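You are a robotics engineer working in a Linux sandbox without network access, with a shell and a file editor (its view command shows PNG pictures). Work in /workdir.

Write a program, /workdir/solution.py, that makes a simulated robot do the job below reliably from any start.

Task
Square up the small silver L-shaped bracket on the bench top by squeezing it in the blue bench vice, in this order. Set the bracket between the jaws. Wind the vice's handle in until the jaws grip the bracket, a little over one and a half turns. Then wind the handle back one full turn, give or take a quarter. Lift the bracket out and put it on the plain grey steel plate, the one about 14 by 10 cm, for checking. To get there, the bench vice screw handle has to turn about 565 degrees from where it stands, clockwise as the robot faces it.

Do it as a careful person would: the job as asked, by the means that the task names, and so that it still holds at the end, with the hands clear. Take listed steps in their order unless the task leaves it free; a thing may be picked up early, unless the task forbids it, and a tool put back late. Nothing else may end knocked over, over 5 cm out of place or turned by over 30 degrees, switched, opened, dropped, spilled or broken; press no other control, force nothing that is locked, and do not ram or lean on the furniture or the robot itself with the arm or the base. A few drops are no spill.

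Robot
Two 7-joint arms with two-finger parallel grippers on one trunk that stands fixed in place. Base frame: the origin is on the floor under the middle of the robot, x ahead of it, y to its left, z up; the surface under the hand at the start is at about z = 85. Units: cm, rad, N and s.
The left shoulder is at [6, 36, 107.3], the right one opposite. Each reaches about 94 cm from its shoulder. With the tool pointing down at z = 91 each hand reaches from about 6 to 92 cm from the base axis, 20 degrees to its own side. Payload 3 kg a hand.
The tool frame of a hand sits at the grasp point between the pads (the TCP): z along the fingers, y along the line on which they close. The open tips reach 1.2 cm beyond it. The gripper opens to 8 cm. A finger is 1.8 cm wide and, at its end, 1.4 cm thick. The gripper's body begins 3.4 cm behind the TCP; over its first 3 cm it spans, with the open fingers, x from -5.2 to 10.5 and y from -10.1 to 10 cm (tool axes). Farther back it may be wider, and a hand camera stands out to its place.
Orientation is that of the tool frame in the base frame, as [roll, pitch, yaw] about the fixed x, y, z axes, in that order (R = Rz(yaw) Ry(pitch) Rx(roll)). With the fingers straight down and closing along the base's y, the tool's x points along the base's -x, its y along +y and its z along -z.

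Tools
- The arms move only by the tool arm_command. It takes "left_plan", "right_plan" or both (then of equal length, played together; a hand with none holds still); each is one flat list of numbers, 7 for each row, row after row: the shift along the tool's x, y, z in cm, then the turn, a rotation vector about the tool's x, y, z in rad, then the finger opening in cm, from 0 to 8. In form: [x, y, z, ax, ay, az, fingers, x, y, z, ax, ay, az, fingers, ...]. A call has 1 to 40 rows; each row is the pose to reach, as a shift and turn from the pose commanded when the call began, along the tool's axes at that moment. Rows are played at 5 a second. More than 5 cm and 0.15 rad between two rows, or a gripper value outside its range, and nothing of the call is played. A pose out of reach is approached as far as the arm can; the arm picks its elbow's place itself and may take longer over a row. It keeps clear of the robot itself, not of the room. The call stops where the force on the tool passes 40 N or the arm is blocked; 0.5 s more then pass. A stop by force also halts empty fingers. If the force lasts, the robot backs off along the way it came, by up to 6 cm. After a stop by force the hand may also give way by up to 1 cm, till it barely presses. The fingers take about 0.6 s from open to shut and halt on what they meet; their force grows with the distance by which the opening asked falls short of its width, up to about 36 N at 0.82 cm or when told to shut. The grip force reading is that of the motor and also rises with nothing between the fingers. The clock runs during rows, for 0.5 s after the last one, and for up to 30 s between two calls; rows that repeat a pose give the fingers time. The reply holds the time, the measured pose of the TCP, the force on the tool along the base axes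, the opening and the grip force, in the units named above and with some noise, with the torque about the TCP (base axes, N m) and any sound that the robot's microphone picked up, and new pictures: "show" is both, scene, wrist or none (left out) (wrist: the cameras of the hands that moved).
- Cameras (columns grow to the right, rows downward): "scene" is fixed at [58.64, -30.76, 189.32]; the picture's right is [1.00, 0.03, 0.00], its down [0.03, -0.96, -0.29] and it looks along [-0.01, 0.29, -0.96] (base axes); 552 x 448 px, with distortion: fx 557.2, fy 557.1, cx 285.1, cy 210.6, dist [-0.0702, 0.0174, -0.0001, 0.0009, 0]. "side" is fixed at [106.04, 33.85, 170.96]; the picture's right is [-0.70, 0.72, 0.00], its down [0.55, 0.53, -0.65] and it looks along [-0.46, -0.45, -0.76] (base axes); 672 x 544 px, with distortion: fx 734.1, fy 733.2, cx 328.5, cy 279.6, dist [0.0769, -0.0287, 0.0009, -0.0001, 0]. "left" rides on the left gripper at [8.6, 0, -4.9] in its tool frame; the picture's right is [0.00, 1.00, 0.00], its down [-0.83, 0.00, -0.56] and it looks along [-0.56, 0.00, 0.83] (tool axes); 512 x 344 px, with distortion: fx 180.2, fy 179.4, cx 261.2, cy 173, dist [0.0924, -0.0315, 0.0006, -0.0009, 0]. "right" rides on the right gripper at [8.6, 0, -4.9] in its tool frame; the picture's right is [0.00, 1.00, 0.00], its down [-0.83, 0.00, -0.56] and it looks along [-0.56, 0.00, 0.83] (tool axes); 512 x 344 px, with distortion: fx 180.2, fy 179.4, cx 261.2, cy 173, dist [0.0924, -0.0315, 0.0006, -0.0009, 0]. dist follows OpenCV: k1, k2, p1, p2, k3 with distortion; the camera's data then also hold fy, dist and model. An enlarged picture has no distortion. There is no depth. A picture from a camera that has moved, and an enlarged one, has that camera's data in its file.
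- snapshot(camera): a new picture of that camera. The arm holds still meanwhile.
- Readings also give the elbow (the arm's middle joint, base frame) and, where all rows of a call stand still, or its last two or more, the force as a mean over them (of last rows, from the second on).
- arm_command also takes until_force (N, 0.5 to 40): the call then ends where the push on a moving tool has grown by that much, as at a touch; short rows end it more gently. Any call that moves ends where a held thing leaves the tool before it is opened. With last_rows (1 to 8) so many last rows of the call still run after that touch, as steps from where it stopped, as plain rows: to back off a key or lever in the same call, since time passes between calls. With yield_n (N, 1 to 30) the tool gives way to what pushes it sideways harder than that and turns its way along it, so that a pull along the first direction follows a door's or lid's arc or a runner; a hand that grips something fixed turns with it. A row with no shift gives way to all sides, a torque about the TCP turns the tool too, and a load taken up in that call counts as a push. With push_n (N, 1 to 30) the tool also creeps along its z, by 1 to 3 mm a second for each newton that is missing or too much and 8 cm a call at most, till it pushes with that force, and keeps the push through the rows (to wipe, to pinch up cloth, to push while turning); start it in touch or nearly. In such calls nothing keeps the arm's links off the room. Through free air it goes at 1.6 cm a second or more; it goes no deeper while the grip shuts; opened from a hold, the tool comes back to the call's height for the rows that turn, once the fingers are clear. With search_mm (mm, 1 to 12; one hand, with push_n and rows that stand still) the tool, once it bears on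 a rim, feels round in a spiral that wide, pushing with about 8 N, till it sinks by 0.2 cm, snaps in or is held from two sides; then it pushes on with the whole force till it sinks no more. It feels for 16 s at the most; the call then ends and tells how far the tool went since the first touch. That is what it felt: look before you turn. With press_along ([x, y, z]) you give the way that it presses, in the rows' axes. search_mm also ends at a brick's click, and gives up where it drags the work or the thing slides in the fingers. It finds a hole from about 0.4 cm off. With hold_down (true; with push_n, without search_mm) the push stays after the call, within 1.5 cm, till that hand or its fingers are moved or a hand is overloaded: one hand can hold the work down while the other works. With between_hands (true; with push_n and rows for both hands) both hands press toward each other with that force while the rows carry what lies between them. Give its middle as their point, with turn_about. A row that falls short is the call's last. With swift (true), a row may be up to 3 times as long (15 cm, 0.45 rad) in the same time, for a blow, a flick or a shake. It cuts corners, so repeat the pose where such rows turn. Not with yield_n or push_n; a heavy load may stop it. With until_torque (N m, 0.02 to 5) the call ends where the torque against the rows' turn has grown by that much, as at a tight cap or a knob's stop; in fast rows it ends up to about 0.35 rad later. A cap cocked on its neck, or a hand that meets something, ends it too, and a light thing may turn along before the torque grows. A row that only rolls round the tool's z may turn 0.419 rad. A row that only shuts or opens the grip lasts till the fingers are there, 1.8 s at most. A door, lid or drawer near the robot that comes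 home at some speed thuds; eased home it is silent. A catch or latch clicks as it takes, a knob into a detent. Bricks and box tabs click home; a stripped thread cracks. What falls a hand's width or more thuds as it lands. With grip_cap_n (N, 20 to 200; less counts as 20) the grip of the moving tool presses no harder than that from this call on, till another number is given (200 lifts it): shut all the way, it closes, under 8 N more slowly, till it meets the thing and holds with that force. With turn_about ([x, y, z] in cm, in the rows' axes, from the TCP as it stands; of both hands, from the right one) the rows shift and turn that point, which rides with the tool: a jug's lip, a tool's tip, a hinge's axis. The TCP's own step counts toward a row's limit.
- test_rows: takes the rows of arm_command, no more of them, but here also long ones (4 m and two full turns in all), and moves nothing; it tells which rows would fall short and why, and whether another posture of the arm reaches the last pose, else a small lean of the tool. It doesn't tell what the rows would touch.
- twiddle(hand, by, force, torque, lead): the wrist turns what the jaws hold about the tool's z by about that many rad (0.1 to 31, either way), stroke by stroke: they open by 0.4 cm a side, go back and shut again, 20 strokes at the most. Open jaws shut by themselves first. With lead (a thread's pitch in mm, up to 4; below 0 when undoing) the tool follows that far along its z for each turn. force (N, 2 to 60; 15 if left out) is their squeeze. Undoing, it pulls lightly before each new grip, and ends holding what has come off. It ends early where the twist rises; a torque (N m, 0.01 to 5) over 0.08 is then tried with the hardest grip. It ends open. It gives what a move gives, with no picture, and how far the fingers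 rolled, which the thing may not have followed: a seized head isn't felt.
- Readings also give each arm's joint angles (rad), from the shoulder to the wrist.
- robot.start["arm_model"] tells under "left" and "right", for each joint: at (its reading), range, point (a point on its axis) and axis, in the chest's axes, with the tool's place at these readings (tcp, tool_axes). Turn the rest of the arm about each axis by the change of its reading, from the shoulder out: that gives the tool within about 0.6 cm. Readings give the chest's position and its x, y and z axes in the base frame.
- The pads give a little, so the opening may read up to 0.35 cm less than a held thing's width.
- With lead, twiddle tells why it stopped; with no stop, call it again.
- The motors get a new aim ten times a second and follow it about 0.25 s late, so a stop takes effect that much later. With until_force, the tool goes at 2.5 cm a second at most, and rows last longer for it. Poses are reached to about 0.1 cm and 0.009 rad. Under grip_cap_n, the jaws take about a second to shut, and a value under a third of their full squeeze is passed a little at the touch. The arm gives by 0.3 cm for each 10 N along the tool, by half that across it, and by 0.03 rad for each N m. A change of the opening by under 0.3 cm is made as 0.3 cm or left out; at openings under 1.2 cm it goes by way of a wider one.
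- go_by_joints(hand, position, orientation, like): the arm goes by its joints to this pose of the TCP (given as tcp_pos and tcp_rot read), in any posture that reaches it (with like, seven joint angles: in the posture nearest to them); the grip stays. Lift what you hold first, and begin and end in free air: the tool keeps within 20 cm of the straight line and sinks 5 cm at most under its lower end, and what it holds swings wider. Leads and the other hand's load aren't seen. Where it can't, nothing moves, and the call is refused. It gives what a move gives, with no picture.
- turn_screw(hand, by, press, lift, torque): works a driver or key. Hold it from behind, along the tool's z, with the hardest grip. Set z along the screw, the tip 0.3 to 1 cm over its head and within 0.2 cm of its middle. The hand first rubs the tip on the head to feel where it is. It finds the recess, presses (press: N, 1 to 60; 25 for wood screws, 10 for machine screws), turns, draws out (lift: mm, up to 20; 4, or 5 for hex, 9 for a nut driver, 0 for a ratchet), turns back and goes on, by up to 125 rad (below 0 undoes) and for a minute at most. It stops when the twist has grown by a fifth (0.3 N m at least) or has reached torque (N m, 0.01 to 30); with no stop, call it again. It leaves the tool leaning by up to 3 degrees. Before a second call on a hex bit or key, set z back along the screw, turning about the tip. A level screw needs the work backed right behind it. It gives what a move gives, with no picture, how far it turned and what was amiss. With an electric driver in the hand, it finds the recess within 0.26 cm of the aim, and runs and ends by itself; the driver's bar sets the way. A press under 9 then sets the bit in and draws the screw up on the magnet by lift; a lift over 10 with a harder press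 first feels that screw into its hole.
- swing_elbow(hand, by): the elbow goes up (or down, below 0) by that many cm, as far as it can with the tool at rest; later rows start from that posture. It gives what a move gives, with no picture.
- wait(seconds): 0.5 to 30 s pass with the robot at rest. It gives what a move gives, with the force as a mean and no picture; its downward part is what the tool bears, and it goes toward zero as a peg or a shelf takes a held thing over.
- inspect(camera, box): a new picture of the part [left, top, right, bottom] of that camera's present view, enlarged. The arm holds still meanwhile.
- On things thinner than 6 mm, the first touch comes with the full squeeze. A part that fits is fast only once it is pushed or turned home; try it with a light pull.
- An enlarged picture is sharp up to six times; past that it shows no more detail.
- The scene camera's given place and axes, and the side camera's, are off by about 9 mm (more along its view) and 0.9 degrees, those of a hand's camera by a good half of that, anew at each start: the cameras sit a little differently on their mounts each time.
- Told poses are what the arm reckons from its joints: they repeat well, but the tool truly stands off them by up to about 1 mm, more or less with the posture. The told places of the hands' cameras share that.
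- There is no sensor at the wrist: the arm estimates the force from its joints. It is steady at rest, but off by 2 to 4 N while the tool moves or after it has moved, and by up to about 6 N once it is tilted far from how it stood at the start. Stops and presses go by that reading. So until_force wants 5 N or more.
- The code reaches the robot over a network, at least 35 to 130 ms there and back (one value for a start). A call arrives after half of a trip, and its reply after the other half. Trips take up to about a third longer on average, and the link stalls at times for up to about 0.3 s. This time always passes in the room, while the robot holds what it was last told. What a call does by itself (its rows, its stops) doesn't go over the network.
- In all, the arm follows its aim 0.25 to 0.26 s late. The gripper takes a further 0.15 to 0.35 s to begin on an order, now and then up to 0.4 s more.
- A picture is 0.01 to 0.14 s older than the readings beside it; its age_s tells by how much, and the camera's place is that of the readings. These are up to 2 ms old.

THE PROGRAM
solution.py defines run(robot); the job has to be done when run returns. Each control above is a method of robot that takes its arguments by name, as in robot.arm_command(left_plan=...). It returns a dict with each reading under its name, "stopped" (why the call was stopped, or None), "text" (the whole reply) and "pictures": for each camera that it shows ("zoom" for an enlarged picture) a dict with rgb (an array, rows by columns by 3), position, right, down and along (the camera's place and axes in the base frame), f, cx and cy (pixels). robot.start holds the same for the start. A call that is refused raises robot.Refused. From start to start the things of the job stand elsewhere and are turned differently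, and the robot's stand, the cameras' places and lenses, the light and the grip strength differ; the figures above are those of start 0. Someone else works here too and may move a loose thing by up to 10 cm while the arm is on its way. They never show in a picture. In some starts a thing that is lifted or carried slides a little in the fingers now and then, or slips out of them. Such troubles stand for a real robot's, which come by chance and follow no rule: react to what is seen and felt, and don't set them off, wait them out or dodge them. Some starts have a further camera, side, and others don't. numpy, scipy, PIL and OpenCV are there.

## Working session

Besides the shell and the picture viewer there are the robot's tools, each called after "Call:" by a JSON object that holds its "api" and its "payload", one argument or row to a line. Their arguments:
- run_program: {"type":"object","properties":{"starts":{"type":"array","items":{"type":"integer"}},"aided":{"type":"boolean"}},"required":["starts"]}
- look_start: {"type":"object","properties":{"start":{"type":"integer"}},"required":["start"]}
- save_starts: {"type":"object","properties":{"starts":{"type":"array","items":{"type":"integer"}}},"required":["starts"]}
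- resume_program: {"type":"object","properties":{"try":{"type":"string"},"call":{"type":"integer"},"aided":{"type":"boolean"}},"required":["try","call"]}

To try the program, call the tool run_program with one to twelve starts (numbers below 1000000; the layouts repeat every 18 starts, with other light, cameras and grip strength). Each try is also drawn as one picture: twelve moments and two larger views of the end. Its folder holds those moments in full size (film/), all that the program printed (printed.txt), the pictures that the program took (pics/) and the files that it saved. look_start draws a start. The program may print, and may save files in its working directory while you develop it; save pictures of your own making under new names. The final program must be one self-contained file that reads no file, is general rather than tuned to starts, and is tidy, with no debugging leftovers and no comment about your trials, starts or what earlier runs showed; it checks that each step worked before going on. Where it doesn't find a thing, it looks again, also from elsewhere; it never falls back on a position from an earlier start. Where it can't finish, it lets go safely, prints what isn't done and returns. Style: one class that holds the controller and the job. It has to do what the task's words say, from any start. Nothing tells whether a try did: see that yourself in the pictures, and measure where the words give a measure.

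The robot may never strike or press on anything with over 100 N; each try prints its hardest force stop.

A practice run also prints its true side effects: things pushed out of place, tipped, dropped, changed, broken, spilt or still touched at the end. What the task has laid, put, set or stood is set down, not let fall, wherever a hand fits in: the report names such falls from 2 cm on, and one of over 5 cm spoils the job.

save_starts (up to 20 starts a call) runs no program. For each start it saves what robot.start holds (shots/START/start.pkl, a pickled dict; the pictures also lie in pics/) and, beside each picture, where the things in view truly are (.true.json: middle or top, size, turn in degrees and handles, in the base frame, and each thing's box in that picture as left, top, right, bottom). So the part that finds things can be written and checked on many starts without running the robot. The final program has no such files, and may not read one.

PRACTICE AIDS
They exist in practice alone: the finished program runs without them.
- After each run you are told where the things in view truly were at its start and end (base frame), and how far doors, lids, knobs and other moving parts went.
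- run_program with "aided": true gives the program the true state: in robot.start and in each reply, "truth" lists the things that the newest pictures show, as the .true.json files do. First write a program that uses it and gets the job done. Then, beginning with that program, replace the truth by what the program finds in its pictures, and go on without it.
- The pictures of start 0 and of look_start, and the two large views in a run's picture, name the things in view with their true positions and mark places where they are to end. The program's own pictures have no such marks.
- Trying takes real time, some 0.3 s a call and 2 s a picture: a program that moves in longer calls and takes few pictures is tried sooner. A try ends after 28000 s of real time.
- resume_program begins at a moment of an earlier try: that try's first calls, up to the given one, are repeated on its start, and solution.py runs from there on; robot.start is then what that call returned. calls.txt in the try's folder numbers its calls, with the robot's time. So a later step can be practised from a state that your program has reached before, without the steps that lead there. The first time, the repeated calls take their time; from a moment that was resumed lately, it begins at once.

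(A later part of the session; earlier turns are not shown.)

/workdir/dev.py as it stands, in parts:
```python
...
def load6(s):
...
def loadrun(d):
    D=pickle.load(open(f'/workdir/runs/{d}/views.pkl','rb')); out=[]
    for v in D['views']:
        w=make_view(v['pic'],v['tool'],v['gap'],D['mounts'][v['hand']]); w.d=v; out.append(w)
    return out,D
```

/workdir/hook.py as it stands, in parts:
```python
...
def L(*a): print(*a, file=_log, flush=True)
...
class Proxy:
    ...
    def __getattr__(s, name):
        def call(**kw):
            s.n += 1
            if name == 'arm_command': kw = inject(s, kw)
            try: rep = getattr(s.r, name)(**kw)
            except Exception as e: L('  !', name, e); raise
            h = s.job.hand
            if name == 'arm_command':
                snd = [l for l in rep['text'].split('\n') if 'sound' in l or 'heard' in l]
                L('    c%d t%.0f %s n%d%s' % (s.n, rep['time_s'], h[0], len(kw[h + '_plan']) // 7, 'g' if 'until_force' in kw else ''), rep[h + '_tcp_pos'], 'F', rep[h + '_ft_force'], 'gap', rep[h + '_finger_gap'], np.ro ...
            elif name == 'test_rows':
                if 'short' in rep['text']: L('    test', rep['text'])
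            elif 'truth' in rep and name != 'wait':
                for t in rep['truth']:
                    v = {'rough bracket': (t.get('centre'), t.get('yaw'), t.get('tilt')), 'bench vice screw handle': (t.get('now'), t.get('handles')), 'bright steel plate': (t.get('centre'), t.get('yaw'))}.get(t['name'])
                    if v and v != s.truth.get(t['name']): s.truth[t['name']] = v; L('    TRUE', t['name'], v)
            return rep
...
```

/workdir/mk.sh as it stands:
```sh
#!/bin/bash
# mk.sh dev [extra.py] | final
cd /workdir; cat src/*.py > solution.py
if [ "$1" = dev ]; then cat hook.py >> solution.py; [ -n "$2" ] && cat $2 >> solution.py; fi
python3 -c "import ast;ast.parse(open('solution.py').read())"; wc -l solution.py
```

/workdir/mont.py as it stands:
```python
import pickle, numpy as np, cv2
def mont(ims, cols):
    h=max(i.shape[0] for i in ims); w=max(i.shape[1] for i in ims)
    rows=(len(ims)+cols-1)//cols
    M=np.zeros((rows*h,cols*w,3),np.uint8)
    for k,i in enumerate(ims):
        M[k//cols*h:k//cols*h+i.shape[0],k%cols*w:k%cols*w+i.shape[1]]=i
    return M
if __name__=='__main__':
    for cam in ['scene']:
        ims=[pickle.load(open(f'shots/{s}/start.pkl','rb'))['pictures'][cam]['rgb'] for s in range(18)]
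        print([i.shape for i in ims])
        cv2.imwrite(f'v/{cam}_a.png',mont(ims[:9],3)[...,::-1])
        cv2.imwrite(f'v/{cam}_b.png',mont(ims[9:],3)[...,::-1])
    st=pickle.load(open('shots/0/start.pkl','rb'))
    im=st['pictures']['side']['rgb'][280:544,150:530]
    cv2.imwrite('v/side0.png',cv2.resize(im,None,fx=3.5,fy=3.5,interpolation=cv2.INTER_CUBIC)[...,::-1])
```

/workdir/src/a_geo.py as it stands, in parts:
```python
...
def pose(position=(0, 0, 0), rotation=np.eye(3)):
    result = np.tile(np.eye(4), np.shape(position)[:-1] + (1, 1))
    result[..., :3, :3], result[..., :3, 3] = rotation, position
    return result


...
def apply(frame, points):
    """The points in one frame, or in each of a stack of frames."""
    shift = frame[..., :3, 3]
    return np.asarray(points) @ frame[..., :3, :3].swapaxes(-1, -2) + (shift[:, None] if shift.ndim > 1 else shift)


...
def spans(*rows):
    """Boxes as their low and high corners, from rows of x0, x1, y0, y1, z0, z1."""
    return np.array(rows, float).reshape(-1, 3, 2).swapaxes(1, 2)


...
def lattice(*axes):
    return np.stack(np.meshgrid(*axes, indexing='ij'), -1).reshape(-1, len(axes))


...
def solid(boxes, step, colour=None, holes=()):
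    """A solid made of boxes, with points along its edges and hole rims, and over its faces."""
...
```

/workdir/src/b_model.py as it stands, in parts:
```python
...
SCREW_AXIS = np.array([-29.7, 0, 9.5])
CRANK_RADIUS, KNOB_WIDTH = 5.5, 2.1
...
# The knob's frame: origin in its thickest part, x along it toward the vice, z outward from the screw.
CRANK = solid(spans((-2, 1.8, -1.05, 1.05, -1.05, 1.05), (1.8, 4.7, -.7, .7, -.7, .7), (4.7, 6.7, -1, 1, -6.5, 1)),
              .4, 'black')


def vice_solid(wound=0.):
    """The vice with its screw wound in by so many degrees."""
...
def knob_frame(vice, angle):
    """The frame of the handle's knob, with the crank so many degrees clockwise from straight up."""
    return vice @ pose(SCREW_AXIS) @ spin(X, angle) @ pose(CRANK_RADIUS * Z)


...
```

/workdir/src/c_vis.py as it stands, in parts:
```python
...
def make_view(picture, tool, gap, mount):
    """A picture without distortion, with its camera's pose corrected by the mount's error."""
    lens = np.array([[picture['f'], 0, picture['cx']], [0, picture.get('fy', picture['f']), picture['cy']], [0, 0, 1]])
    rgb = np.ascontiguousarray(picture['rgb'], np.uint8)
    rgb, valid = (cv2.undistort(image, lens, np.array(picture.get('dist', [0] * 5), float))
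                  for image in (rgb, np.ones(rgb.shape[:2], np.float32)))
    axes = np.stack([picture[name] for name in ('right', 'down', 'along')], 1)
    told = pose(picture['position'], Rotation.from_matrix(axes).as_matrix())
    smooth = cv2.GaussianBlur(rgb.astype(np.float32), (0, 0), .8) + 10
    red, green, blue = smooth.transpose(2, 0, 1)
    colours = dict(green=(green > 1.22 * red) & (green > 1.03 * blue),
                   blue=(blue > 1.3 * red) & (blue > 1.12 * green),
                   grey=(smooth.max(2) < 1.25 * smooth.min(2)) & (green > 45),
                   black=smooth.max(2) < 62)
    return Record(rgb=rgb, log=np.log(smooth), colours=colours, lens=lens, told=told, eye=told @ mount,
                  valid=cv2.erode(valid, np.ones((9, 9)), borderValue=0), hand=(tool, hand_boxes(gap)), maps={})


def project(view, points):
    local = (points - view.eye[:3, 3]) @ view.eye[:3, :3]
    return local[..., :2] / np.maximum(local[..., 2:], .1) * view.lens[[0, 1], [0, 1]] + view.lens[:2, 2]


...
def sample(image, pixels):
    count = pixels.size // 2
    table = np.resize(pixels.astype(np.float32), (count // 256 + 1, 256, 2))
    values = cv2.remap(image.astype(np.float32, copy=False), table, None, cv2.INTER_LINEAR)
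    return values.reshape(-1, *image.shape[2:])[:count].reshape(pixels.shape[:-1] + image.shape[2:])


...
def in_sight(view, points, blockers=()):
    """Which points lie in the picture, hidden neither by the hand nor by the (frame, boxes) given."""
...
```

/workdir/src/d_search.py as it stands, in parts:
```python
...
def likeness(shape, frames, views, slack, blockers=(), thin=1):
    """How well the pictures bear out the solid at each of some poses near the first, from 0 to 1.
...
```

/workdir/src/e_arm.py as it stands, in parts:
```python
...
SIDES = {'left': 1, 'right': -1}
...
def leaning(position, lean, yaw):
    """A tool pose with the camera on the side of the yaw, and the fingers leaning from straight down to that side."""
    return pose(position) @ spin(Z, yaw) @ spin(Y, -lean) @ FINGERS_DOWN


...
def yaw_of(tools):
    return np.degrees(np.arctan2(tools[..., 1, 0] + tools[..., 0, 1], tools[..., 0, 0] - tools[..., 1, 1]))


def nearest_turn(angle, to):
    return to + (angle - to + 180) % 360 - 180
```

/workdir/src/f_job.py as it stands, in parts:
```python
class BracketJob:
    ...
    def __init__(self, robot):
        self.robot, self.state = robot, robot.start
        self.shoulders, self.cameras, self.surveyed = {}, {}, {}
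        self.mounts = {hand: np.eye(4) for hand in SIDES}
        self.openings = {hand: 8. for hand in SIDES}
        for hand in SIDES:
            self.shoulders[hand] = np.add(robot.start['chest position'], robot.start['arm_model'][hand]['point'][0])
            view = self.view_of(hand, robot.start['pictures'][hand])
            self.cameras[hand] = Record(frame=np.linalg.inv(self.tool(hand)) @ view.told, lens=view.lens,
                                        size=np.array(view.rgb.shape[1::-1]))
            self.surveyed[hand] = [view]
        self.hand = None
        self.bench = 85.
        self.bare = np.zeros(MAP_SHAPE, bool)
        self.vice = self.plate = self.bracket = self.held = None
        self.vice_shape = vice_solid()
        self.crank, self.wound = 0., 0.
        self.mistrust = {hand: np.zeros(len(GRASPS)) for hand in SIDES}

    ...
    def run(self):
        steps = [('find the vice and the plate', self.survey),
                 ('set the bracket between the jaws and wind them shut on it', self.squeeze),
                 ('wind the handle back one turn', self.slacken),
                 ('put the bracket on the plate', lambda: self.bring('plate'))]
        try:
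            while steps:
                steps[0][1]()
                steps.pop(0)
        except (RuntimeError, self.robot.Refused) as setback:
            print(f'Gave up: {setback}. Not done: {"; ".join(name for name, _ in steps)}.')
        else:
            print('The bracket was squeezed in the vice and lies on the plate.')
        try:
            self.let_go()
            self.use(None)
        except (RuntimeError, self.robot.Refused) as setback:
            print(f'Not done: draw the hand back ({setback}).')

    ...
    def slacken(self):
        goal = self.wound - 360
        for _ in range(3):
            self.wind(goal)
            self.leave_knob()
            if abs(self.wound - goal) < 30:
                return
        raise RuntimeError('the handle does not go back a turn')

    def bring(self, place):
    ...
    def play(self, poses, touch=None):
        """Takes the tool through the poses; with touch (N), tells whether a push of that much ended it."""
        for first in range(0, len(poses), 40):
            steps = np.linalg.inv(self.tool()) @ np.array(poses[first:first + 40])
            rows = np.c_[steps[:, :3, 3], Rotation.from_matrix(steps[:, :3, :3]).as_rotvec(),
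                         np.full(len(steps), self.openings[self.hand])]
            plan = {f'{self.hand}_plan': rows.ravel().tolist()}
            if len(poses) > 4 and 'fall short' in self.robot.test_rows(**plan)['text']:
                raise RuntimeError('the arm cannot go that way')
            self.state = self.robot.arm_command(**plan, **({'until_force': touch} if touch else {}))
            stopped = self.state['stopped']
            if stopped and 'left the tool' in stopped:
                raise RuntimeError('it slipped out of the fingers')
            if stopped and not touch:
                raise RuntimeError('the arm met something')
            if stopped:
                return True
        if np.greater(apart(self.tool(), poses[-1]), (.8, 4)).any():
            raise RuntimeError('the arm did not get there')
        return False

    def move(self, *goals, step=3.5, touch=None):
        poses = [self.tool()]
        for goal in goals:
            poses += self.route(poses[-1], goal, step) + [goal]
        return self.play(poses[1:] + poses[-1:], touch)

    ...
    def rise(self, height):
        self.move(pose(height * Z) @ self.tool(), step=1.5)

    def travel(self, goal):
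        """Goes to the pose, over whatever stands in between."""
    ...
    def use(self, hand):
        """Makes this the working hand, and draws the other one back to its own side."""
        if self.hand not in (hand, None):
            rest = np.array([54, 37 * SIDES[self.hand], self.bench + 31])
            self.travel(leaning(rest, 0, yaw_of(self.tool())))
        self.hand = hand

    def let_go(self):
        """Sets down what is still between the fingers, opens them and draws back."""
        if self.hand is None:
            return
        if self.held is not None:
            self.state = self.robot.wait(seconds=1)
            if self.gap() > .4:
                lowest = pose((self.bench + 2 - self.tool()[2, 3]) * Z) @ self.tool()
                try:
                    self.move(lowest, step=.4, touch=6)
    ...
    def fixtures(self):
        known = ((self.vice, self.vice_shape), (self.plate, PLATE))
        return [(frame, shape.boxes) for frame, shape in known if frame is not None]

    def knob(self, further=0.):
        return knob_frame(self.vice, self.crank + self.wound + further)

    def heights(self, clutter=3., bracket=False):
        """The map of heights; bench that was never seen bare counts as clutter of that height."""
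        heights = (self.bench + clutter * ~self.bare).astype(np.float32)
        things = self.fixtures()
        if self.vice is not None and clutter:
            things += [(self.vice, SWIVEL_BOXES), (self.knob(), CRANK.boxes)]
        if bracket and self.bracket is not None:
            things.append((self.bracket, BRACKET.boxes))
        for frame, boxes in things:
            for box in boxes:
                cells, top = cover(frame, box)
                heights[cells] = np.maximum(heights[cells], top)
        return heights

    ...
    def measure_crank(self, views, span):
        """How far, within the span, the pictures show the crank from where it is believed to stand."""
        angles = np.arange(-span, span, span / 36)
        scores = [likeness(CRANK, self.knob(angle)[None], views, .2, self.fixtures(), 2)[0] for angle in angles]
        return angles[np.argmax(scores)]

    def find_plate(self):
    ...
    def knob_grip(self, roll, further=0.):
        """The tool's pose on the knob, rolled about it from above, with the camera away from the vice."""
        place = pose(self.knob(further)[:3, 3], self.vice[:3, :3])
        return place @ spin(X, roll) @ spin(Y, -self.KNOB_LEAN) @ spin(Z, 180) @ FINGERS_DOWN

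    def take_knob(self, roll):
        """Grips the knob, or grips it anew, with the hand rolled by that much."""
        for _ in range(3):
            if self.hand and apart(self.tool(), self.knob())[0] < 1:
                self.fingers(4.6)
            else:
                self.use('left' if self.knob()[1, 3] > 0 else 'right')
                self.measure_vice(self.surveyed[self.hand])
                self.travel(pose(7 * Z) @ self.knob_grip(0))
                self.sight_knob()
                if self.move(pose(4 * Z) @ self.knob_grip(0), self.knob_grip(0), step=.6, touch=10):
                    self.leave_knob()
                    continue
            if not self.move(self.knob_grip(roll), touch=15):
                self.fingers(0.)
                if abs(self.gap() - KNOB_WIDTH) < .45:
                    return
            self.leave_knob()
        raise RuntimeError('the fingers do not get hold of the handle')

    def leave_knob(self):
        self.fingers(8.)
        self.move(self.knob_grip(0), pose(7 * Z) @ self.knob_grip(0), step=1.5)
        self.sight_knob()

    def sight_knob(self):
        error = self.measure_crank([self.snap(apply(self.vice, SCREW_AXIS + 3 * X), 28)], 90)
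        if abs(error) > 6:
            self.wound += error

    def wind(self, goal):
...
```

View /workdir/v/a.png

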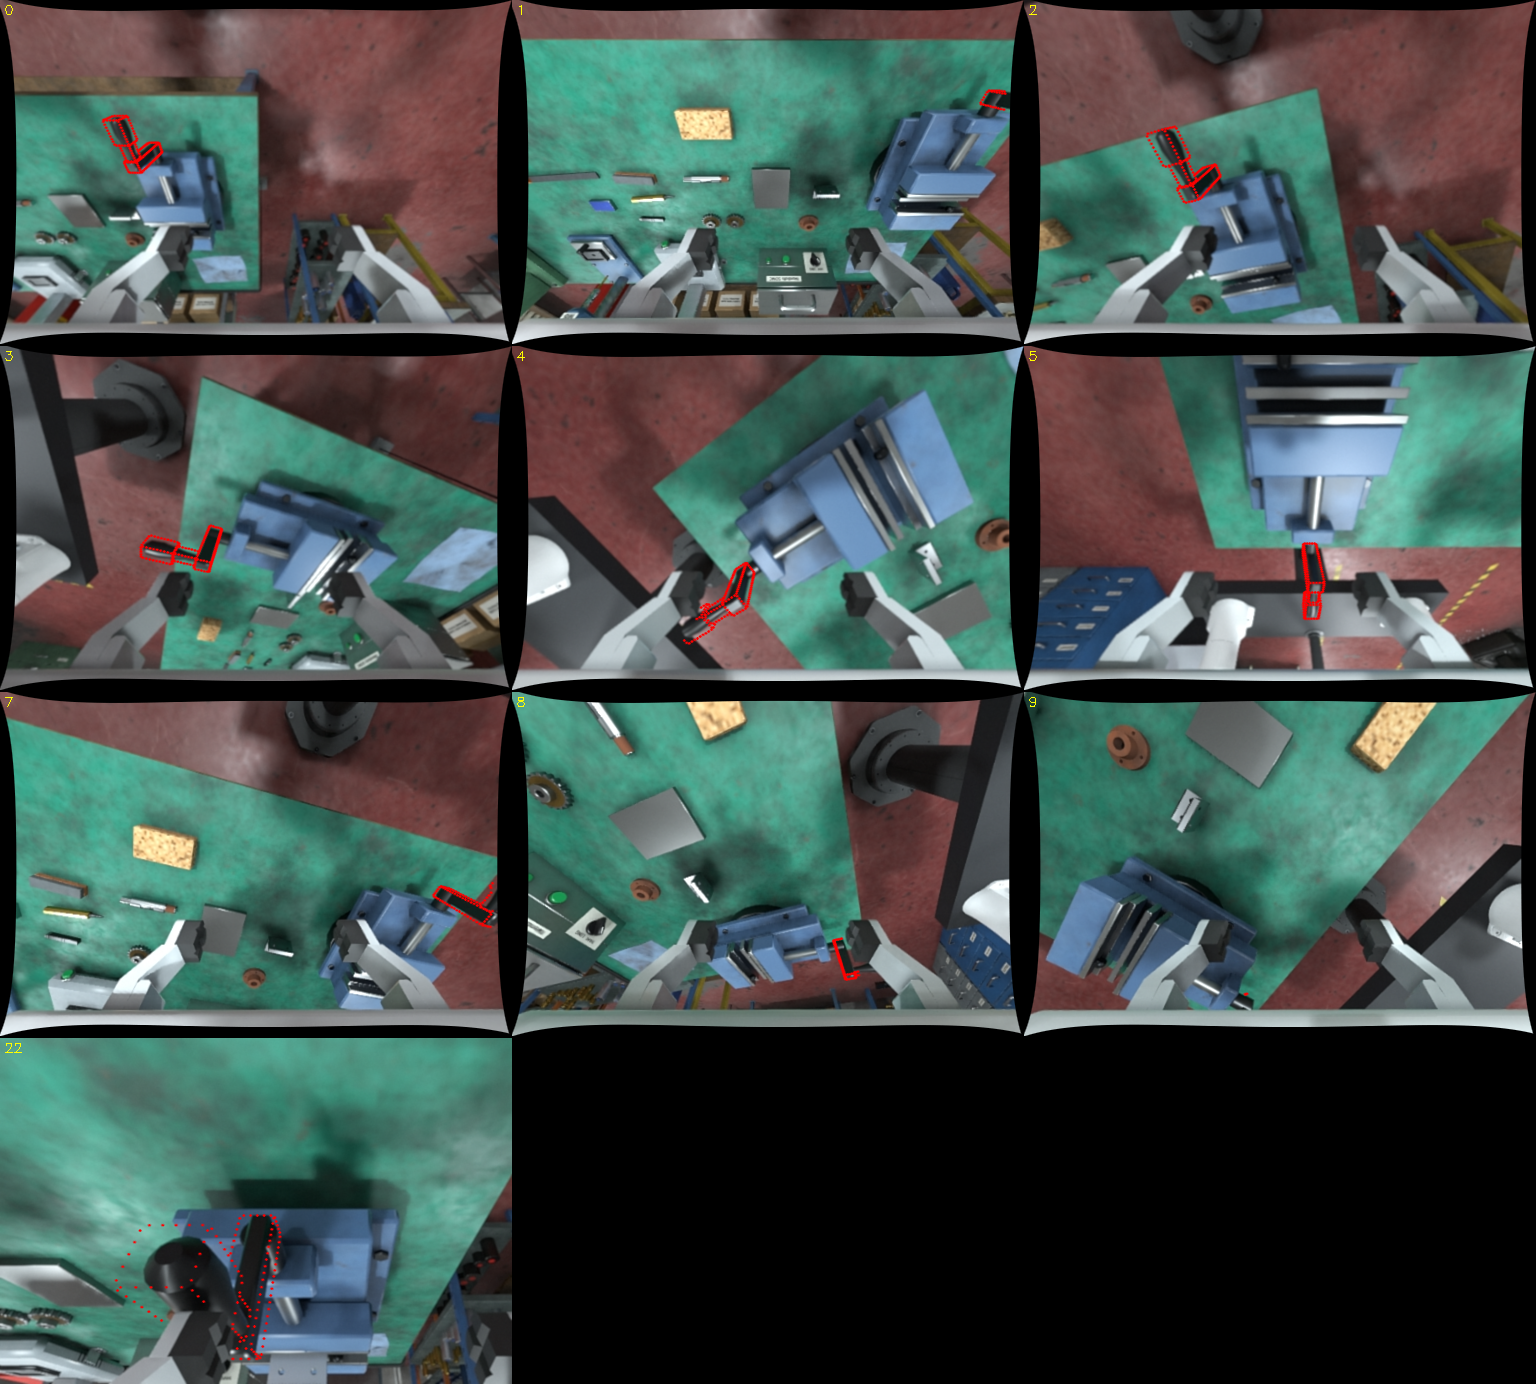

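```bash
cd /workdir; cat > t12.py <<'EOF'
from dev import *
st=pickle.load(open('shots/0/start.pkl','rb'))
for h in SIDES: print(h, np.array(st['arm_model'][h]['range']).round(2).tolist())
rings=np.array([(x,r*np.cos(a),r*np.sin(a)) for x,r in ((-1.2,.8),(-.4,.9),(.4,.9),(1.2,.8),(2.5,.6),(3.5,.55)) for a in np.arange(8)*np.pi/4])
arm=lattice([5.3,6.1],[-.6,.6],np.arange(-5,.1,1.))
PTS=np.r_[rings,arm]
def crank_scores(vice,views,angles):
    frames=np.array([knob_frame(vice,a) for a in angles]); P=apply(frames,PTS).reshape(-1,3)
    num=den=0
    for v in views:
        seen=in_sight(v,P,[(vice,vice_solid().boxes)])
        shade=sample(v.log.max(2),project(v,P))
        dark=np.clip((np.log(110)-shade)/.6,0,1)
        num=num+(dark*seen).reshape(len(angles),-1).sum(1); den=den+seen.reshape(len(angles),-1).sum(1)
    return (num+.3*10)/(den+10)
W,D=loadrun('008_start1'); vice=W[-1].d['vice']
A=np.arange(-180,180,2.)
def rep(name,s):
    k=s.argmax(); far=abs(nearest_turn(A-A[k],0))>25
    top=(s>s[k]-.08)&~far
    print(name,'best',A[k],'%.2f'%s[k],'centre %.1f'%np.average(nearest_turn(A[top],A[k]),weights=s[top]-s[k]+.08),'other',A[far][s[far].argmax()],'%.2f'%s[far].max())
rep('survey',crank_scores(vice,W[:12],A))
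for i in list(range(12))+[22,23]: rep(i,crank_scores(vice,[W[i]],A))
for s in range(11):
    V6,z,n=load6(s); t=[v for v in V6.values() if getattr(v,'truth',None) and any('vice' in k for k in v.truth)]
    off={5:(-5,-5),7:(5,5),10:(5,5),8:(-5,5)}.get(s,(0,0))
    vice=pose((82+off[0],10+off[1],85))
    rep('s%d'%s,crank_scores(vice,[V6[k] for k in V6 if k[:2] in('lc','rc') or k in SIDES],A))
EOF
python3 t12.py
```

```text
left [[-2.86, 2.86], [-1.73, 1.73], [-2.86, 2.86], [0.1, 3.04], [-2.86, 2.86], [-0.58, 3.12], [-3.65, 2.08]]
right [[-2.86, 2.86], [-1.73, 1.73], [-2.86, 2.86], [0.1, 3.04], [-2.86, 2.86], [-0.58, 3.12], [-3.65, 2.08]]
survey best 0.0 0.74 centre -2.1 other -32.0 0.47
0 best -2.0 0.74 centre -1.2 other 104.0 0.52
1 best -128.0 0.76 centre -128.0 other 46.0 0.72
2 best -2.0 0.82 centre -1.4 other 116.0 0.78
3 best 82.0 0.72 centre 84.5 other 0.0 0.69
4 best -8.0 0.60 centre -4.9 other 154.0 0.59
5 best -176.0 0.66 centre -177.4 other 156.0 0.59
6 best 178.0 0.62 centre 176.4 other -50.0 0.43
7 best -2.0 0.78 centre -10.0 other -42.0 0.77
8 best 56.0 0.77 centre 49.2 other 12.0 0.77
9 best -134.0 0.36 centre -126.1 other -108.0 0.30
10 best 10.0 0.74 centre 5.8 other -80.0 0.60
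11 best -132.0 0.44 centre -132.5 other -180.0 0.30
22 best -2.0 0.82 centre -0.8 other -86.0 0.49
23 best -80.0 0.70 centre -80.2 other -54.0 0.48
s0 best 0.0 0.79 centre -0.7 other -28.0 0.57
s1 best 0.0 0.70 centre -2.4 other -36.0 0.53
s2 best 0.0 0.81 centre -2.6 other -28.0 0.63
s3 best 0.0 0.81 centre -0.7 other -34.0 0.60
s4 best 0.0 0.72 centre -1.9 other -32.0 0.51
s5 best 0.0 0.78 centre 0.6 other 26.0 0.55
s6 best 0.0 0.74 centre -1.4 other -44.0 0.55
s7 best 0.0 0.83 centre -2.4 other -26.0 0.62
s8 best 0.0 0.76 centre -2.0 other -32.0 0.52
s9 best 0.0 0.76 centre -1.9 other -28.0 0.60
s10 best 0.0 0.81 centre -2.1 other -26.0 0.58
```

```bash
cd /workdir; python3 - <<'EOF'
import re
p='src/b_model.py'; s=open(p).read()
s=s.replace('''CRANK = solid(spans((-2, 1.8, -1.05, 1.05, -1.05, 1.05), (1.8, 4.7, -.7, .7, -.7, .7), (4.7, 6.7, -1, 1, -6.5, 1)),
              .4, 'black')
''','''CRANK_BOXES = spans((-2, 4.7, -1.05, 1.05, -1.05, 1.05), (4.7, 6.7, -1, 1, -6.5, 1))
CRANK_POINTS = np.r_[lattice([-1.2, -.4, .4, 1.2], [-.8, 0, .8], [-.4, .4]), lattice([2.5, 3.5], [-.5, .5], [-.2, .2]),
                     lattice([5.3, 6.1], [-.6, .6], np.arange(-5, 1))]
''')
open(p,'w').write(s)
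p='src/c_vis.py'; s=open(p).read()
s=s.replace(''' & (green > 45),
                   black=smooth.max(2) < 62)''',''' & (green > 45))''')
open(p,'w').write(s)
p='src/f_job.py'; s=open(p).read()
s=s.replace("CRANK.boxes","CRANK_BOXES")
s=s.replace('''        angles = np.arange(-span, span, span / 36)
        scores = [likeness(CRANK, self.knob(angle)[None], views, .2, self.fixtures(), 2)[0] for angle in angles]
        return angles[np.argmax(scores)]
''','''        angles = np.arange(-span, span, 2.)
        points = apply(np.array([self.knob(angle) for angle in angles]), CRANK_POINTS).reshape(-1, 3)
        seen = np.array([in_sight(view, points, self.fixtures()) for view in views])
        dark = np.array([np.clip((4.7 - sample(view.log.max(2), project(view, points))) / .6, 0, 1) for view in views])
        dark, seen = (values.reshape(len(views), len(angles), -1).sum((0, 2)) for values in (dark * seen, seen))
        return angles[np.argmax((dark + 3) / (seen + 10))]
''')
s=s.replace('''        if self.hand not in (hand, None):
            rest = np.array([54, 37 * SIDES[self.hand], self.bench + 31])
            self.travel(leaning(rest, 0, yaw_of(self.tool())))
        self.hand = hand
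''','''        if self.hand not in (hand, None):
            self.park()
        self.hand = hand

    def park(self):
        """Draws the hand back to its own side, with the arm in its posture of the start."""
        rest, start = [54., 37. * SIDES[self.hand], self.bench + 31], self.robot.start
        try:
            self.travel(leaning(rest, 0, yaw_of(self.tool())))
        except RuntimeError:
            self.rise(np.clip(rest[2] - self.tool()[2, 3], 0, 15))
        self.state = self.robot.go_by_joints(hand=self.hand, position=rest, orientation=[np.pi, 0, np.pi],
                                             like=start[f'{self.hand}_joint angles'])
''')
s=s.replace('''                self.travel(pose(7 * Z) @ self.knob_grip(0))
                self.sight_knob()
                if self.move(pose(4 * Z) @ self.knob_grip(0), self.knob_grip(0), step=.6, touch=10):
''','''                self.travel(self.over_crank())
                self.sight_knob()
                self.move(self.over_crank(self.knob()), pose(4 * Z) @ self.knob_grip(0))
                if self.move(self.knob_grip(0), step=.6, touch=10):
''')
s=s.replace('''        self.move(self.knob_grip(0), pose(7 * Z) @ self.knob_grip(0), step=1.5)
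        self.sight_knob()
''','''        self.move(self.knob_grip(0), self.over_crank(self.knob()), self.over_crank(), step=1.5)
        self.sight_knob()
''')
s=s.replace('''        if abs(error) > 6:
            self.wound += error
''','''        if self.wound == 0:
            self.crank += error
        elif abs(error) > 8:
            self.wound += error
''')
s=s.replace('''    def take_knob(self, roll):''','''    def over_crank(self, knob=None):
        """The tool's pose clear over the crank's whole round: over its middle, or over the knob's frame."""
        tool, hub = self.knob_grip(0), apply(self.vice, SCREW_AXIS)
        tool[:3, 3] = hub if knob is None else knob[:3, 3]
        tool[2, 3] = hub[2] + CRANK_RADIUS + 6
        return tool

    def take_knob(self, roll):''')
s=s.replace('''                self.let_go()
        raise RuntimeError(f'the bracket does not get''','''                self.let_go()
                if 'cannot go' in str(setback):
                    self.park()
        raise RuntimeError(f'the bracket does not get''')
s=s.replace('''            if abs(self.wound - goal) < 30:
                return
''','''            if abs(self.wound - goal) < 30:
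                self.park()
                return
''')
open(p,'w').write(s)
p='hook.py'; s=open(p).read()
s=s.replace("            elif name == 'test_rows':","            elif name == 'go_by_joints': L('    c%d t%.0f joints' % (s.n, rep['time_s']), rep[h + '_tcp_pos'], np.round(rep[h + '_joint angles'], 1), rep['stopped'])\n            elif name == 'test_rows':")
open(p,'w').write(s)
EOF
./mk.sh dev
```

```text
1138 solution.py
```

Call:
{"api": "run_program", "payload": {
  "starts": [1,7],
  "aided": true
}}

```text
start 1: the program ran to its end; ended at 352 s after 264 calls; force stops 0; side effects: none; picture: runs/009_start1/film.png
truly, at the start (base frame, cm): rough bracket middle [85.0, -11.0, 87.0], turned 90.0 degrees; bench vice top [79.7, 10.0, 95.3], turned -90.0 degrees; bench vice screw handle middle [56.9, 10.0, 97.3], turned to -0.0 degrees (shut 0.0, open 360.0); bright steel plate middle [84.0, -26.0, 85.6], turned -180.0 degrees; sanding block middle [65.0, -40.0, 86.5], turned 90.0 degrees; bench vice jaw middle [74.4, 10.0, 94.7], slid to -0.0 (shut 1.1, open -5.0); rusty shaft middle [80.0, -43.0, 86.1], turned 90.0 degrees
truly, at the end (base frame, cm): rough bracket middle [80.0, 9.9, 97.3], turned 90.0 degrees; bench vice top [79.7, 10.0, 95.3], turned -90.0 degrees; bench vice screw handle middle [56.9, 11.7, 92.2], turned to 215.7 degrees (shut 0.0, open 360.0); bright steel plate middle [84.0, -26.0, 85.6], turned -180.0 degrees; sanding block middle [65.0, -40.0, 86.5], turned 90.0 degrees; bench vice jaw middle [74.6, 10.0, 94.7], slid to 0.24 (shut 1.1, open -5.0); rusty shaft middle [80.0, -43.0, 86.1], turned 90.0 degrees
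truly, parts that move: bench vice screw handle turns from 0 (shut) to 360 (open) degrees: -0 at the start, -1.2 to 575.3 on the way, 215.7 at the end; bench vice jaw slides from 11 (shut) to -50 (open) mm: -0 at the start, -0 to 6.4 on the way, 2.4 at the end; ultrasonic bath timer dial turns from 0 (shut) to 60 (open) degrees: 0 at the start, 0 to 0 on the way, 0 at the end; ultrasonic bath start button slides from 0 (shut) to 4 (open) mm: -0 at the start, -0 to -0 on the way, -0 at the end; ultrasonic bath lid turns from 0 (shut) to 105 (open) degrees: -0 at the start, -0 to -0 on the way, -0 at the end
On the way to the plate: the arm cannot go that way; trying again.
On the way to the plate: the arm cannot go that way; trying again.
On the way to the plate: the arm cannot go that way; trying again.
On the way to the plate: the arm cannot go that way; trying again.
On the way to the plate: the arm cannot go that way; trying again.
On the way to the plate: the arm cannot go that way; trying again.
On the way to the plate: the arm cannot go that way; trying again.
On the way to the plate: the arm cannot go that way; trying again.
On the way to the plate: the arm cannot go that way; trying again.
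On the way to the plate: the arm cannot go that way; trying again.
On the way to the plate: the arm cannot go that way; trying again.
On the way to the plate: the arm cannot go that way; trying again.
Gave up: the bracket does not get to the plate. Not done: put the bracket on the plate.

start 7: the program ran to its end; ended at 159 s after 133 calls; force stops 0; side effects: none; picture: runs/009_start7/film.png
truly, at the start (base frame, cm): rough bracket middle [90.0, -6.0, 87.0], turned 90.0 degrees; bench vice top [84.7, 15.0, 95.3], turned -90.0 degrees; bench vice screw handle middle [61.9, 15.0, 97.3], turned to -0.0 degrees (shut 0.0, open 360.0); bright steel plate middle [89.0, -21.0, 85.6], turned -180.0 degrees; sanding block middle [70.0, -35.0, 86.5], turned 90.0 degrees; rusty shaft middle [85.0, -38.0, 86.1], turned 90.0 degrees
truly, at the end (base frame, cm): rough bracket middle [79.2, -6.0, 87.0], turned 89.0 degrees; bench vice top [84.7, 15.0, 95.3], turned -90.0 degrees; bench vice screw handle middle [61.9, 15.0, 97.3], turned to -0.0 degrees (shut 0.0, open 360.0); bright steel plate middle [89.0, -21.0, 85.6], turned -180.0 degrees; sanding block middle [70.0, -35.0, 86.5], turned 90.0 degrees; bench vice jaw middle [79.4, 15.0, 94.7], slid to -0.0 (shut 1.1, open -5.0); rusty shaft middle [85.0, -38.0, 86.1], turned 90.0 degrees
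truly, parts that move: bench vice screw handle turns from 0 (shut) to 360 (open) degrees: -0 at the start, -0 to -0 on the way, -0 at the end; bench vice jaw slides from 11 (shut) to -50 (open) mm: -0 at the start, -0 to -0 on the way, -0 at the end; ultrasonic bath timer dial turns from 0 (shut) to 60 (open) degrees: 0 at the start, 0 to 0 on the way, 0 at the end; ultrasonic bath start button slides from 0 (shut) to 4 (open) mm: -0 at the start, -0 to -0 on the way, -0 at the end; ultrasonic bath lid turns from 0 (shut) to 105 (open) degrees: -0 at the start, -0 to -0 on the way, -0 at the end
On the way to the vice: the bracket is not where it was; trying again.
On the way to the vice: the arm cannot go that way; trying again.
On the way to the vice: the arm cannot go that way; trying again.
On the way to the vice: the arm cannot go that way; trying again.
On the way to the vice: the arm cannot go that way; trying again.
On the way to the vice: the arm cannot go that way; trying again.
On the way to the vice: the arm cannot go that way; trying again.
On the way to the vice: the arm cannot go that way; trying again.
On the way to the vice: the arm cannot go that way; trying again.
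On the way to the vice: the arm cannot go that way; trying again.
On the way to the vice: the arm cannot go that way; trying again.
Gave up: the bracket does not get to the vice. Not done: set the bracket between the jaws and wind them shut on it; wind the handle back one turn; put the bracket on the plate.
```

```bash
cd /workdir; grep -n "leave_knob" runs/009_start1/log.txt; awk '/> leave_knob/{f=1} f' runs/009_start1/log.txt | cut -c1-250 | head -32; grep -B6 -A2 "< wind" runs/009_start1/log.txt | cut -c1-200 | head -12; echo; awk '/< survey/{f=1} f' runs/009_start7/log.txt | cut -c1-250 | head -75
```

```text
163:> leave_knob
> leave_knob
    c194 t286 l n3 [52.35, 13.22, 90.02] F [1.9, 0.1, 0.8] gap 8.0 [ 1.   0.2 -0.5  2.5 -0.6  0.3  1. ] 
    c196 t290 l n20 [52.36, 9.92, 105.87] F [1.0, 0.1, 1.1] gap 8.0 [ 1.  -0.2 -0.4  2.4 -0.4  0.7  0.8] 
    TRUE rough bracket ([80.0, 9.9, 97.3], 90.0, 0)
    TRUE bench vice screw handle (215.7, [[52.8, 13.2, 90.0]])
< measure_crank (np.float64(2.0), np.float64(-2.0), np.float64(218.09263980175172)) cpu0
    c199 t293 l n11 [53.99, 37.05, 116.02] F [0.5, 0.4, 1.1] gap 8.0 [ 0.9 -0.4 -0.8  2.1 -0.3  1.3  0.2] 
    c200 t295 joints [54.03, 37.0, 115.9] [-0.  -0.3 -0.   2.1 -0.   1.3 -0. ] None
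> bring plate
> find_bracket
> examine 
    test left hand would fall short: row 28, 29, 30, 31 (row 28: joint 7 at its end (1 is at the shoulder); short by 0.2 cm and 0.611 rad; another posture of the arm reaches the last pose)
< X examine the arm cannot go that way
< X find_bracket the arm cannot go that way
> let_go
    c202 t297 l n3 [54.02, 36.99, 115.94] F [0.1, 0.4, 1.9] gap 8.0 [-0.  -0.3 -0.   2.1 -0.   1.3 -0. ] 
    c203 t298 l n3 [54.02, 36.99, 115.94] F [0.0, 0.4, 1.9] gap 8.0 [-0.  -0.3 -0.   2.1 -0.   1.3 -0. ] 
    c204 t299 l n3 [54.02, 36.99, 115.94] F [0.0, 0.4, 2.0] gap 8.0 [-0.  -0.3 -0.   2.1 -0.   1.3 -0. ] 
    c205 t300 joints [54.02, 36.99, 115.94] [-0.  -0.3 -0.   2.1 -0.   1.3 -0. ] None
> find_bracket
> examine 
    test left hand would fall short: row 28, 29, 30, 31 (row 28: joint 7 at its end (1 is at the shoulder); short by 0.2 cm and 0.611 rad; another posture of the arm reaches the last pose)
< X examine the arm cannot go that way
< X find_bracket the arm cannot go that way
> let_go
    c207 t301 l n3 [54.02, 36.99, 115.94] F [-0.1, 0.4, 1.9] gap 8.0 [-0.  -0.3 -0.   2.1 -0.   1.3 -0. ] 
    c208 t302 l n3 [54.02, 36.99, 115.94] F [0.0, 0.4, 1.8] gap 8.0 [-0.  -0.3 -0.   2.1 -0.   1.3 -0. ] 
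    c209 t303 l n3 [54.02, 36.99, 115.94] F [-0.1, 0.5, 2.0] gap 8.0 [-0.  -0.3 -0.   2.1 -0.   1.3 -0. ] 
    c210 t304 joints [54.02, 36.99, 115.94] [-0.  -0.3 -0.   2.1 -0.   1.3 -0. ] None
> find_bracket
> examine 
    test left hand would fall short: row 28, 29, 30, 31 (row 28: joint 7 at its end (1 is at the shoulder); short by 0.2 cm and 0.611 rad; another posture of the arm reaches the last pose)
    c139 t198 l n3 [52.29, 5.48, 91.11] F [-0.6, -0.6, 2.0] gap 2.11 [-0.3  0.3  0.8  2.5 -0.2 -0.1  0.7] 
    c141 t201 l n11g [52.31, 9.74, 88.91] F [0.0, -2.2, 2.2] gap 2.11 [ 0.8  0.3 -0.1  2.3 -0.8  0.7  1.2] 
    c142 t203 l n3 [52.38, 9.63, 89.01] F [1.6, 0.8, 1.5] gap 4.62 [ 0.8  0.3 -0.1  2.3 -0.8  0.7  1.2] 
    c144 t205 l n10g [52.28, 9.82, 88.94] F [0.6, 0.7, 1.1] gap 4.62 [-0.4  0.3  0.8  2.6 -0.3 -0.2  0.7] 
    c145 t207 l n3 [52.27, 9.78, 88.97] F [0.7, -0.9, 0.7] gap 2.13 [-0.4  0.3  0.8  2.6 -0.3 -0.2  0.7] 
    c147 t214 l n36g [52.31, 13.19, 90.06] F [2.0, -1.6, -0.8] gap 2.16 [ 0.6  0.2 -0.1  2.4 -0.8  0.6  1.2] stopped in row 33 (left hand): the force on the tool changed by as much as was asked; the c
< wind (True, np.float64(578.27855591352)) cpu1
> wind 218.27855591352
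    c148 t216 l n3 [52.31, 13.19, 90.06] F [1.9, 0.3, 0.6] gap 4.56 [ 0.6  0.2 -0.1  2.4 -0.8  0.6  1.2] 
--
    c186 t273 l n3 [52.36, 15.32, 95.77] F [1.1, 0.8, 0.9] gap 2.15 [ 0.7  0.  -0.1  2.4 -0.8  0.8  1.1] 
    c188 t276 l n11g [52.35, 14.39, 91.28] F [-1.3, 1.7, 7.7] gap 2.15 [ 0.1  0.1  0.4  2.5  1.4  0.1 -0.8] 

< survey (np.float64(84.88734147390771), [array([-0.11, -0.31, -0.87]), array([ 0.06, -0.33, -0.13])]) cpu12
> bring vice
> find_bracket
    c38 t53 r n4 [74.95, -15.2, 108.37] F [0.0, -0.9, 2.2] gap 8.0 [-0.1  0.3  0.4  1.8 -0.4  0.6 -2.6] 
    polish br 1 [13] 0.25 [ 83.78 -18.91  88.09] [ 0.   0.  -1.4]
    polish br 1 [13] 0.47 [89.89 -5.96 86.89] [0.  0.  0.1]
    polish br 1 [13] 0.21 [ 84.86 -17.88  88.09] [  0.    0.  -90.4]
    polish br 1 [13] 0.47 [89.89 -5.96 86.89] [0.  0.  0.2]
    polish br 1 [13] 0.25 [ 83.79 -18.91  88.09] [ 0.   0.  -1.5]
    polish br 1 [13] 0.47 [89.89 -5.97 86.89] [0.  0.  0.1]
    polish br 1 [13] 0.19 [90.86 -5.92 86.89] [   0.     0.  -179.3]
    polish br 1 [13] 0.05 [85.24  9.06 98.3 ] [ 0.   0.  -1.2]
> examine 
    c41 t60 r n6 [79.21, -8.63, 97.42] F [0.2, -0.2, 0.1] gap 8.0 [ 0.1  0.6  0.3  1.6 -0.6  0.5 -2.5] 
    c43 t62 r n4 [84.84, -6.62, 96.45] F [0.7, -0.1, -0.5] gap 8.0 [ 0.1  0.9  0.3  1.2 -0.6  0.6 -2.6] 
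    polish br 1 [15, 14] 0.63 [89.88 -6.03 86.85] [ 0.2  0.  -0. ]
< examine (np.True_, '[89.88 -6.03 86.85] [ 0.  0. -0.]') cpu0
> pick vice
< choose ('right', np.int64(39), '[79.   -6.   86.89] [0. 0. 0.]', False) cpu0
    c46 t65 r n10 [88.4, -5.94, 92.17] F [-2.1, -0.2, 1.3] gap 8.0 [ 0.3  1.1  0.2  1.  -0.7  0.5 -2.3] 
    TRUE rough bracket ([88.8, -11.5, 87.0], 92.0, 0)
    polish br 1 [16] 0.03 [90.26 -7.02 86.82] [0.  0.  2.6]
< X pick the bracket is not where it was
> let_go
    c48 t67 r n3 [88.39, -5.94, 92.17] F [-2.0, -0.2, 1.4] gap 8.0 [ 0.3  1.1  0.2  1.  -0.7  0.5 -2.3] 
    c49 t68 r n4 [88.38, -6.0, 93.9] F [-0.5, -0.2, -0.8] gap 8.0 [ 0.3  1.   0.2  1.  -0.7  0.5 -2.3] 
> find_bracket
> examine 
    c51 t70 r n5 [79.2, -8.66, 97.37] F [-0.1, 1.5, 0.3] gap 8.0 [ 0.1  0.7  0.3  1.6 -0.6  0.5 -2.5] 
    c53 t71 r n4 [84.82, -6.66, 96.36] F [-1.3, 0.5, 0.0] gap 8.0 [ 0.1  0.9  0.3  1.2 -0.6  0.6 -2.6] 
    polish br 1 [18, 17] 0.04 [88.9  -7.14 86.9 ] [ 5.1  3.2 -6.4]
    polish br 9 [18, 17] 0.61 [ 88.65 -11.56  86.84] [-0.  -0.3  1.5]
< examine (np.True_, '[ 88.65 -11.56  86.84] [0.  0.  1.5]') cpu3
> pick vice
< choose ('right', np.int64(43), '[79.   -6.   86.89] [0. 0. 0.]', False) cpu0
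    c56 t77 r n9 [87.09, -11.56, 92.22] F [0.1, -0.9, -0.8] gap 8.0 [ 0.1  1.   0.3  1.  -0.5  0.8 -2.6] 
    polish br 1 [19] 0.70 [ 88.63 -11.57  86.85] [0.  0.  1.6]
    c59 t81 r n12g [87.2, -11.64, 87.68] F [-0.9, -0.7, -1.9] gap 8.0 [ 0.1  1.1  0.3  1.  -0.5  0.7 -2.6] 
    polish br 1 [20] 0.63 [ 88.62 -11.57  86.79] [0. 0. 3.]
    c61 t83 r n3 [87.22, -11.64, 87.71] F [-1.1, -0.4, -1.9] gap 6.0 [ 0.1  1.1  0.3  1.  -0.5  0.7 -2.6] 
    polish br 1 [21] 0.62 [ 88.63 -11.61  86.83] [-0.1  0.3  2.9]
< pick [0.97 0.02 1.34] [-179.7  -22.6   -1.1] cpu1
> put vice
< choose ('right', np.int64(0), '[79.   -6.   86.89] [0. 0. 0.]', False) cpu0
    c64 t87 r n13 [77.58, -5.92, 90.14] F [1.8, 1.0, -0.8] gap 6.0 [ 0.2  0.8  0.3  1.5 -0.6  0.6 -2.3] 
> check_hold
    TRUE rough bracket ([79.2, -5.9, 89.4], 89.0, 0)
    polish br 1 [22] 0.56 [79.15 -5.91 89.39] [-1.6  5.4 -0.1]
    polish br 1 [22] 0.58 [78.95 -5.96 89.24] [-0.2  0.3 -0. ]
< check_hold [0.97 0.02 1.34] [-179.7  -22.6   -1.1] cpu0
< choose ('right', np.int64(0), '[79.   -6.   86.89] [0. 0. 0.]', False) cpu0
    c66 t89 r n3 [77.6, -5.91, 90.1] F [2.0, 1.2, -0.8] gap 6.0 [ 0.2  0.8  0.3  1.5 -0.6  0.6 -2.3] 
    c68 t92 r n14g [77.57, -5.98, 87.72] F [1.3, -0.1, 0.4] gap 6.0 [ 0.2  0.8  0.3  1.5 -0.6  0.6 -2.3] stopped in row 13 (right hand): the force on the tool changed by as much as was asked; the commanded pose now 
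    c69 t94 r n3 [77.57, -5.98, 87.71] F [1.4, -0.4, 0.4] gap 8.0 [ 0.2  0.8  0.3  1.5 -0.6  0.6 -2.3] 
    c71 t95 r n6 [77.56, -5.95, 92.75] F [0.7, -1.3, 1.4] gap 8.0 [ 0.2  0.7  0.3  1.5 -0.6  0.6 -2.3] 
> find_bracket
> examine 
    c73 t98 r n10 [68.47, -9.12, 97.39] F [0.3, 0.5, 0.8] gap 8.0 [ 0.1  0.4  0.3  2.  -0.7  0.3 -2.4] 
    TRUE rough bracket ([79.2, -6.0, 87.0], 89.0, 0)
    c75 t100 r n4 [73.99, -6.84, 96.39] F [-0.6, -1.0, 0.2] gap 8.0 [ 0.1  0.6  0.3  1.8 -0.7  0.4 -2.4] 
    polish br 1 [24, 23] 0.62 [79.08 -6.01 86.85] [ 0.6 -0.  -0.8]
< examine (np.True_, '[79.08 -6.01 86.85] [ 0.   0.  -0.8]') cpu0
< arrived False cpu0
> pick vice
< choose ('left', np.int64(43), '[84.69 14.84 97.15] [ 0.  0. -0.]', True) cpu0
    c78 t104 r n14 [53.89, -36.87, 115.96] F [1.1, -0.9, -0.6] gap 8.0 [-0.4 -0.3  0.4  2.1  0.1  1.3 -3.4] 
    c79 t109 joints [54.05, -37.02, 115.89] [-0.1 -0.3  0.1  2.1  0.   1.3 -0. ] None
    test left hand would fall short: row 30 (row 30: the arm is stretched; short by 1.9 cm and 5.76 rad; another posture of the arm reaches the last pose)
< X pick the arm cannot go that way
> let_go
    c81 t110 l n3 [53.99, 37.0, 115.98] F [-0.6, -0.2, -1.3] gap 8.0 [-0.2 -0.3  0.2  2.1  0.   1.3 -0.1] 
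    c82 t112 l n3 [53.99, 37.0, 115.98] F [-0.7, -0.2, -1.2] gap 8.0 [-0.2 -0.3  0.2  2.1  0.   1.3 -0.1] 
    c83 t113 l n3 [54.01, 37.01, 115.88] F [-0.5, 0.1, -0.7] gap 8.0 [-0.2 -0.3  0.2  2.1  0.   1.3 -0.1] 
    c84 t114 joints [54.0, 37.01, 115.89] [-0.2 -0.3  0.2  2.1  0.   1.3 -0.1] None
> find_bracket
```

```bash
cd /workdir; python3 - <<'EOF'
p='src/f_job.py'; s=open(p).read()
old=s[s.index("        for first in range(0, len(poses), 40):"):s.index("            self.state = self.robot.arm_command(**plan")]
new='''        ahead = np.array(poses)
        while len(ahead):
            steps = np.linalg.inv(self.tool()) @ ahead[:40]
            turns = Rotation.from_matrix(steps[:, :3, :3])
            rows = np.c_[steps[:, :3, 3], turns.as_rotvec(), np.full(len(steps), self.openings[self.hand])]
            rows = rows[np.maximum.accumulate(turns.magnitude()) < 2.2]
            ahead = ahead[len(rows):]
            plan = {f'{self.hand}_plan': rows.ravel().tolist()}
            if len(poses) > 4 and 'fall short' in self.robot.test_rows(**plan)['text']:
                raise RuntimeError('the arm cannot go that way')
'''
s=s.replace(old,new)
open(p,'w').write(s)
EOF
./mk.sh dev
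```

```text
1141 solution.py
```

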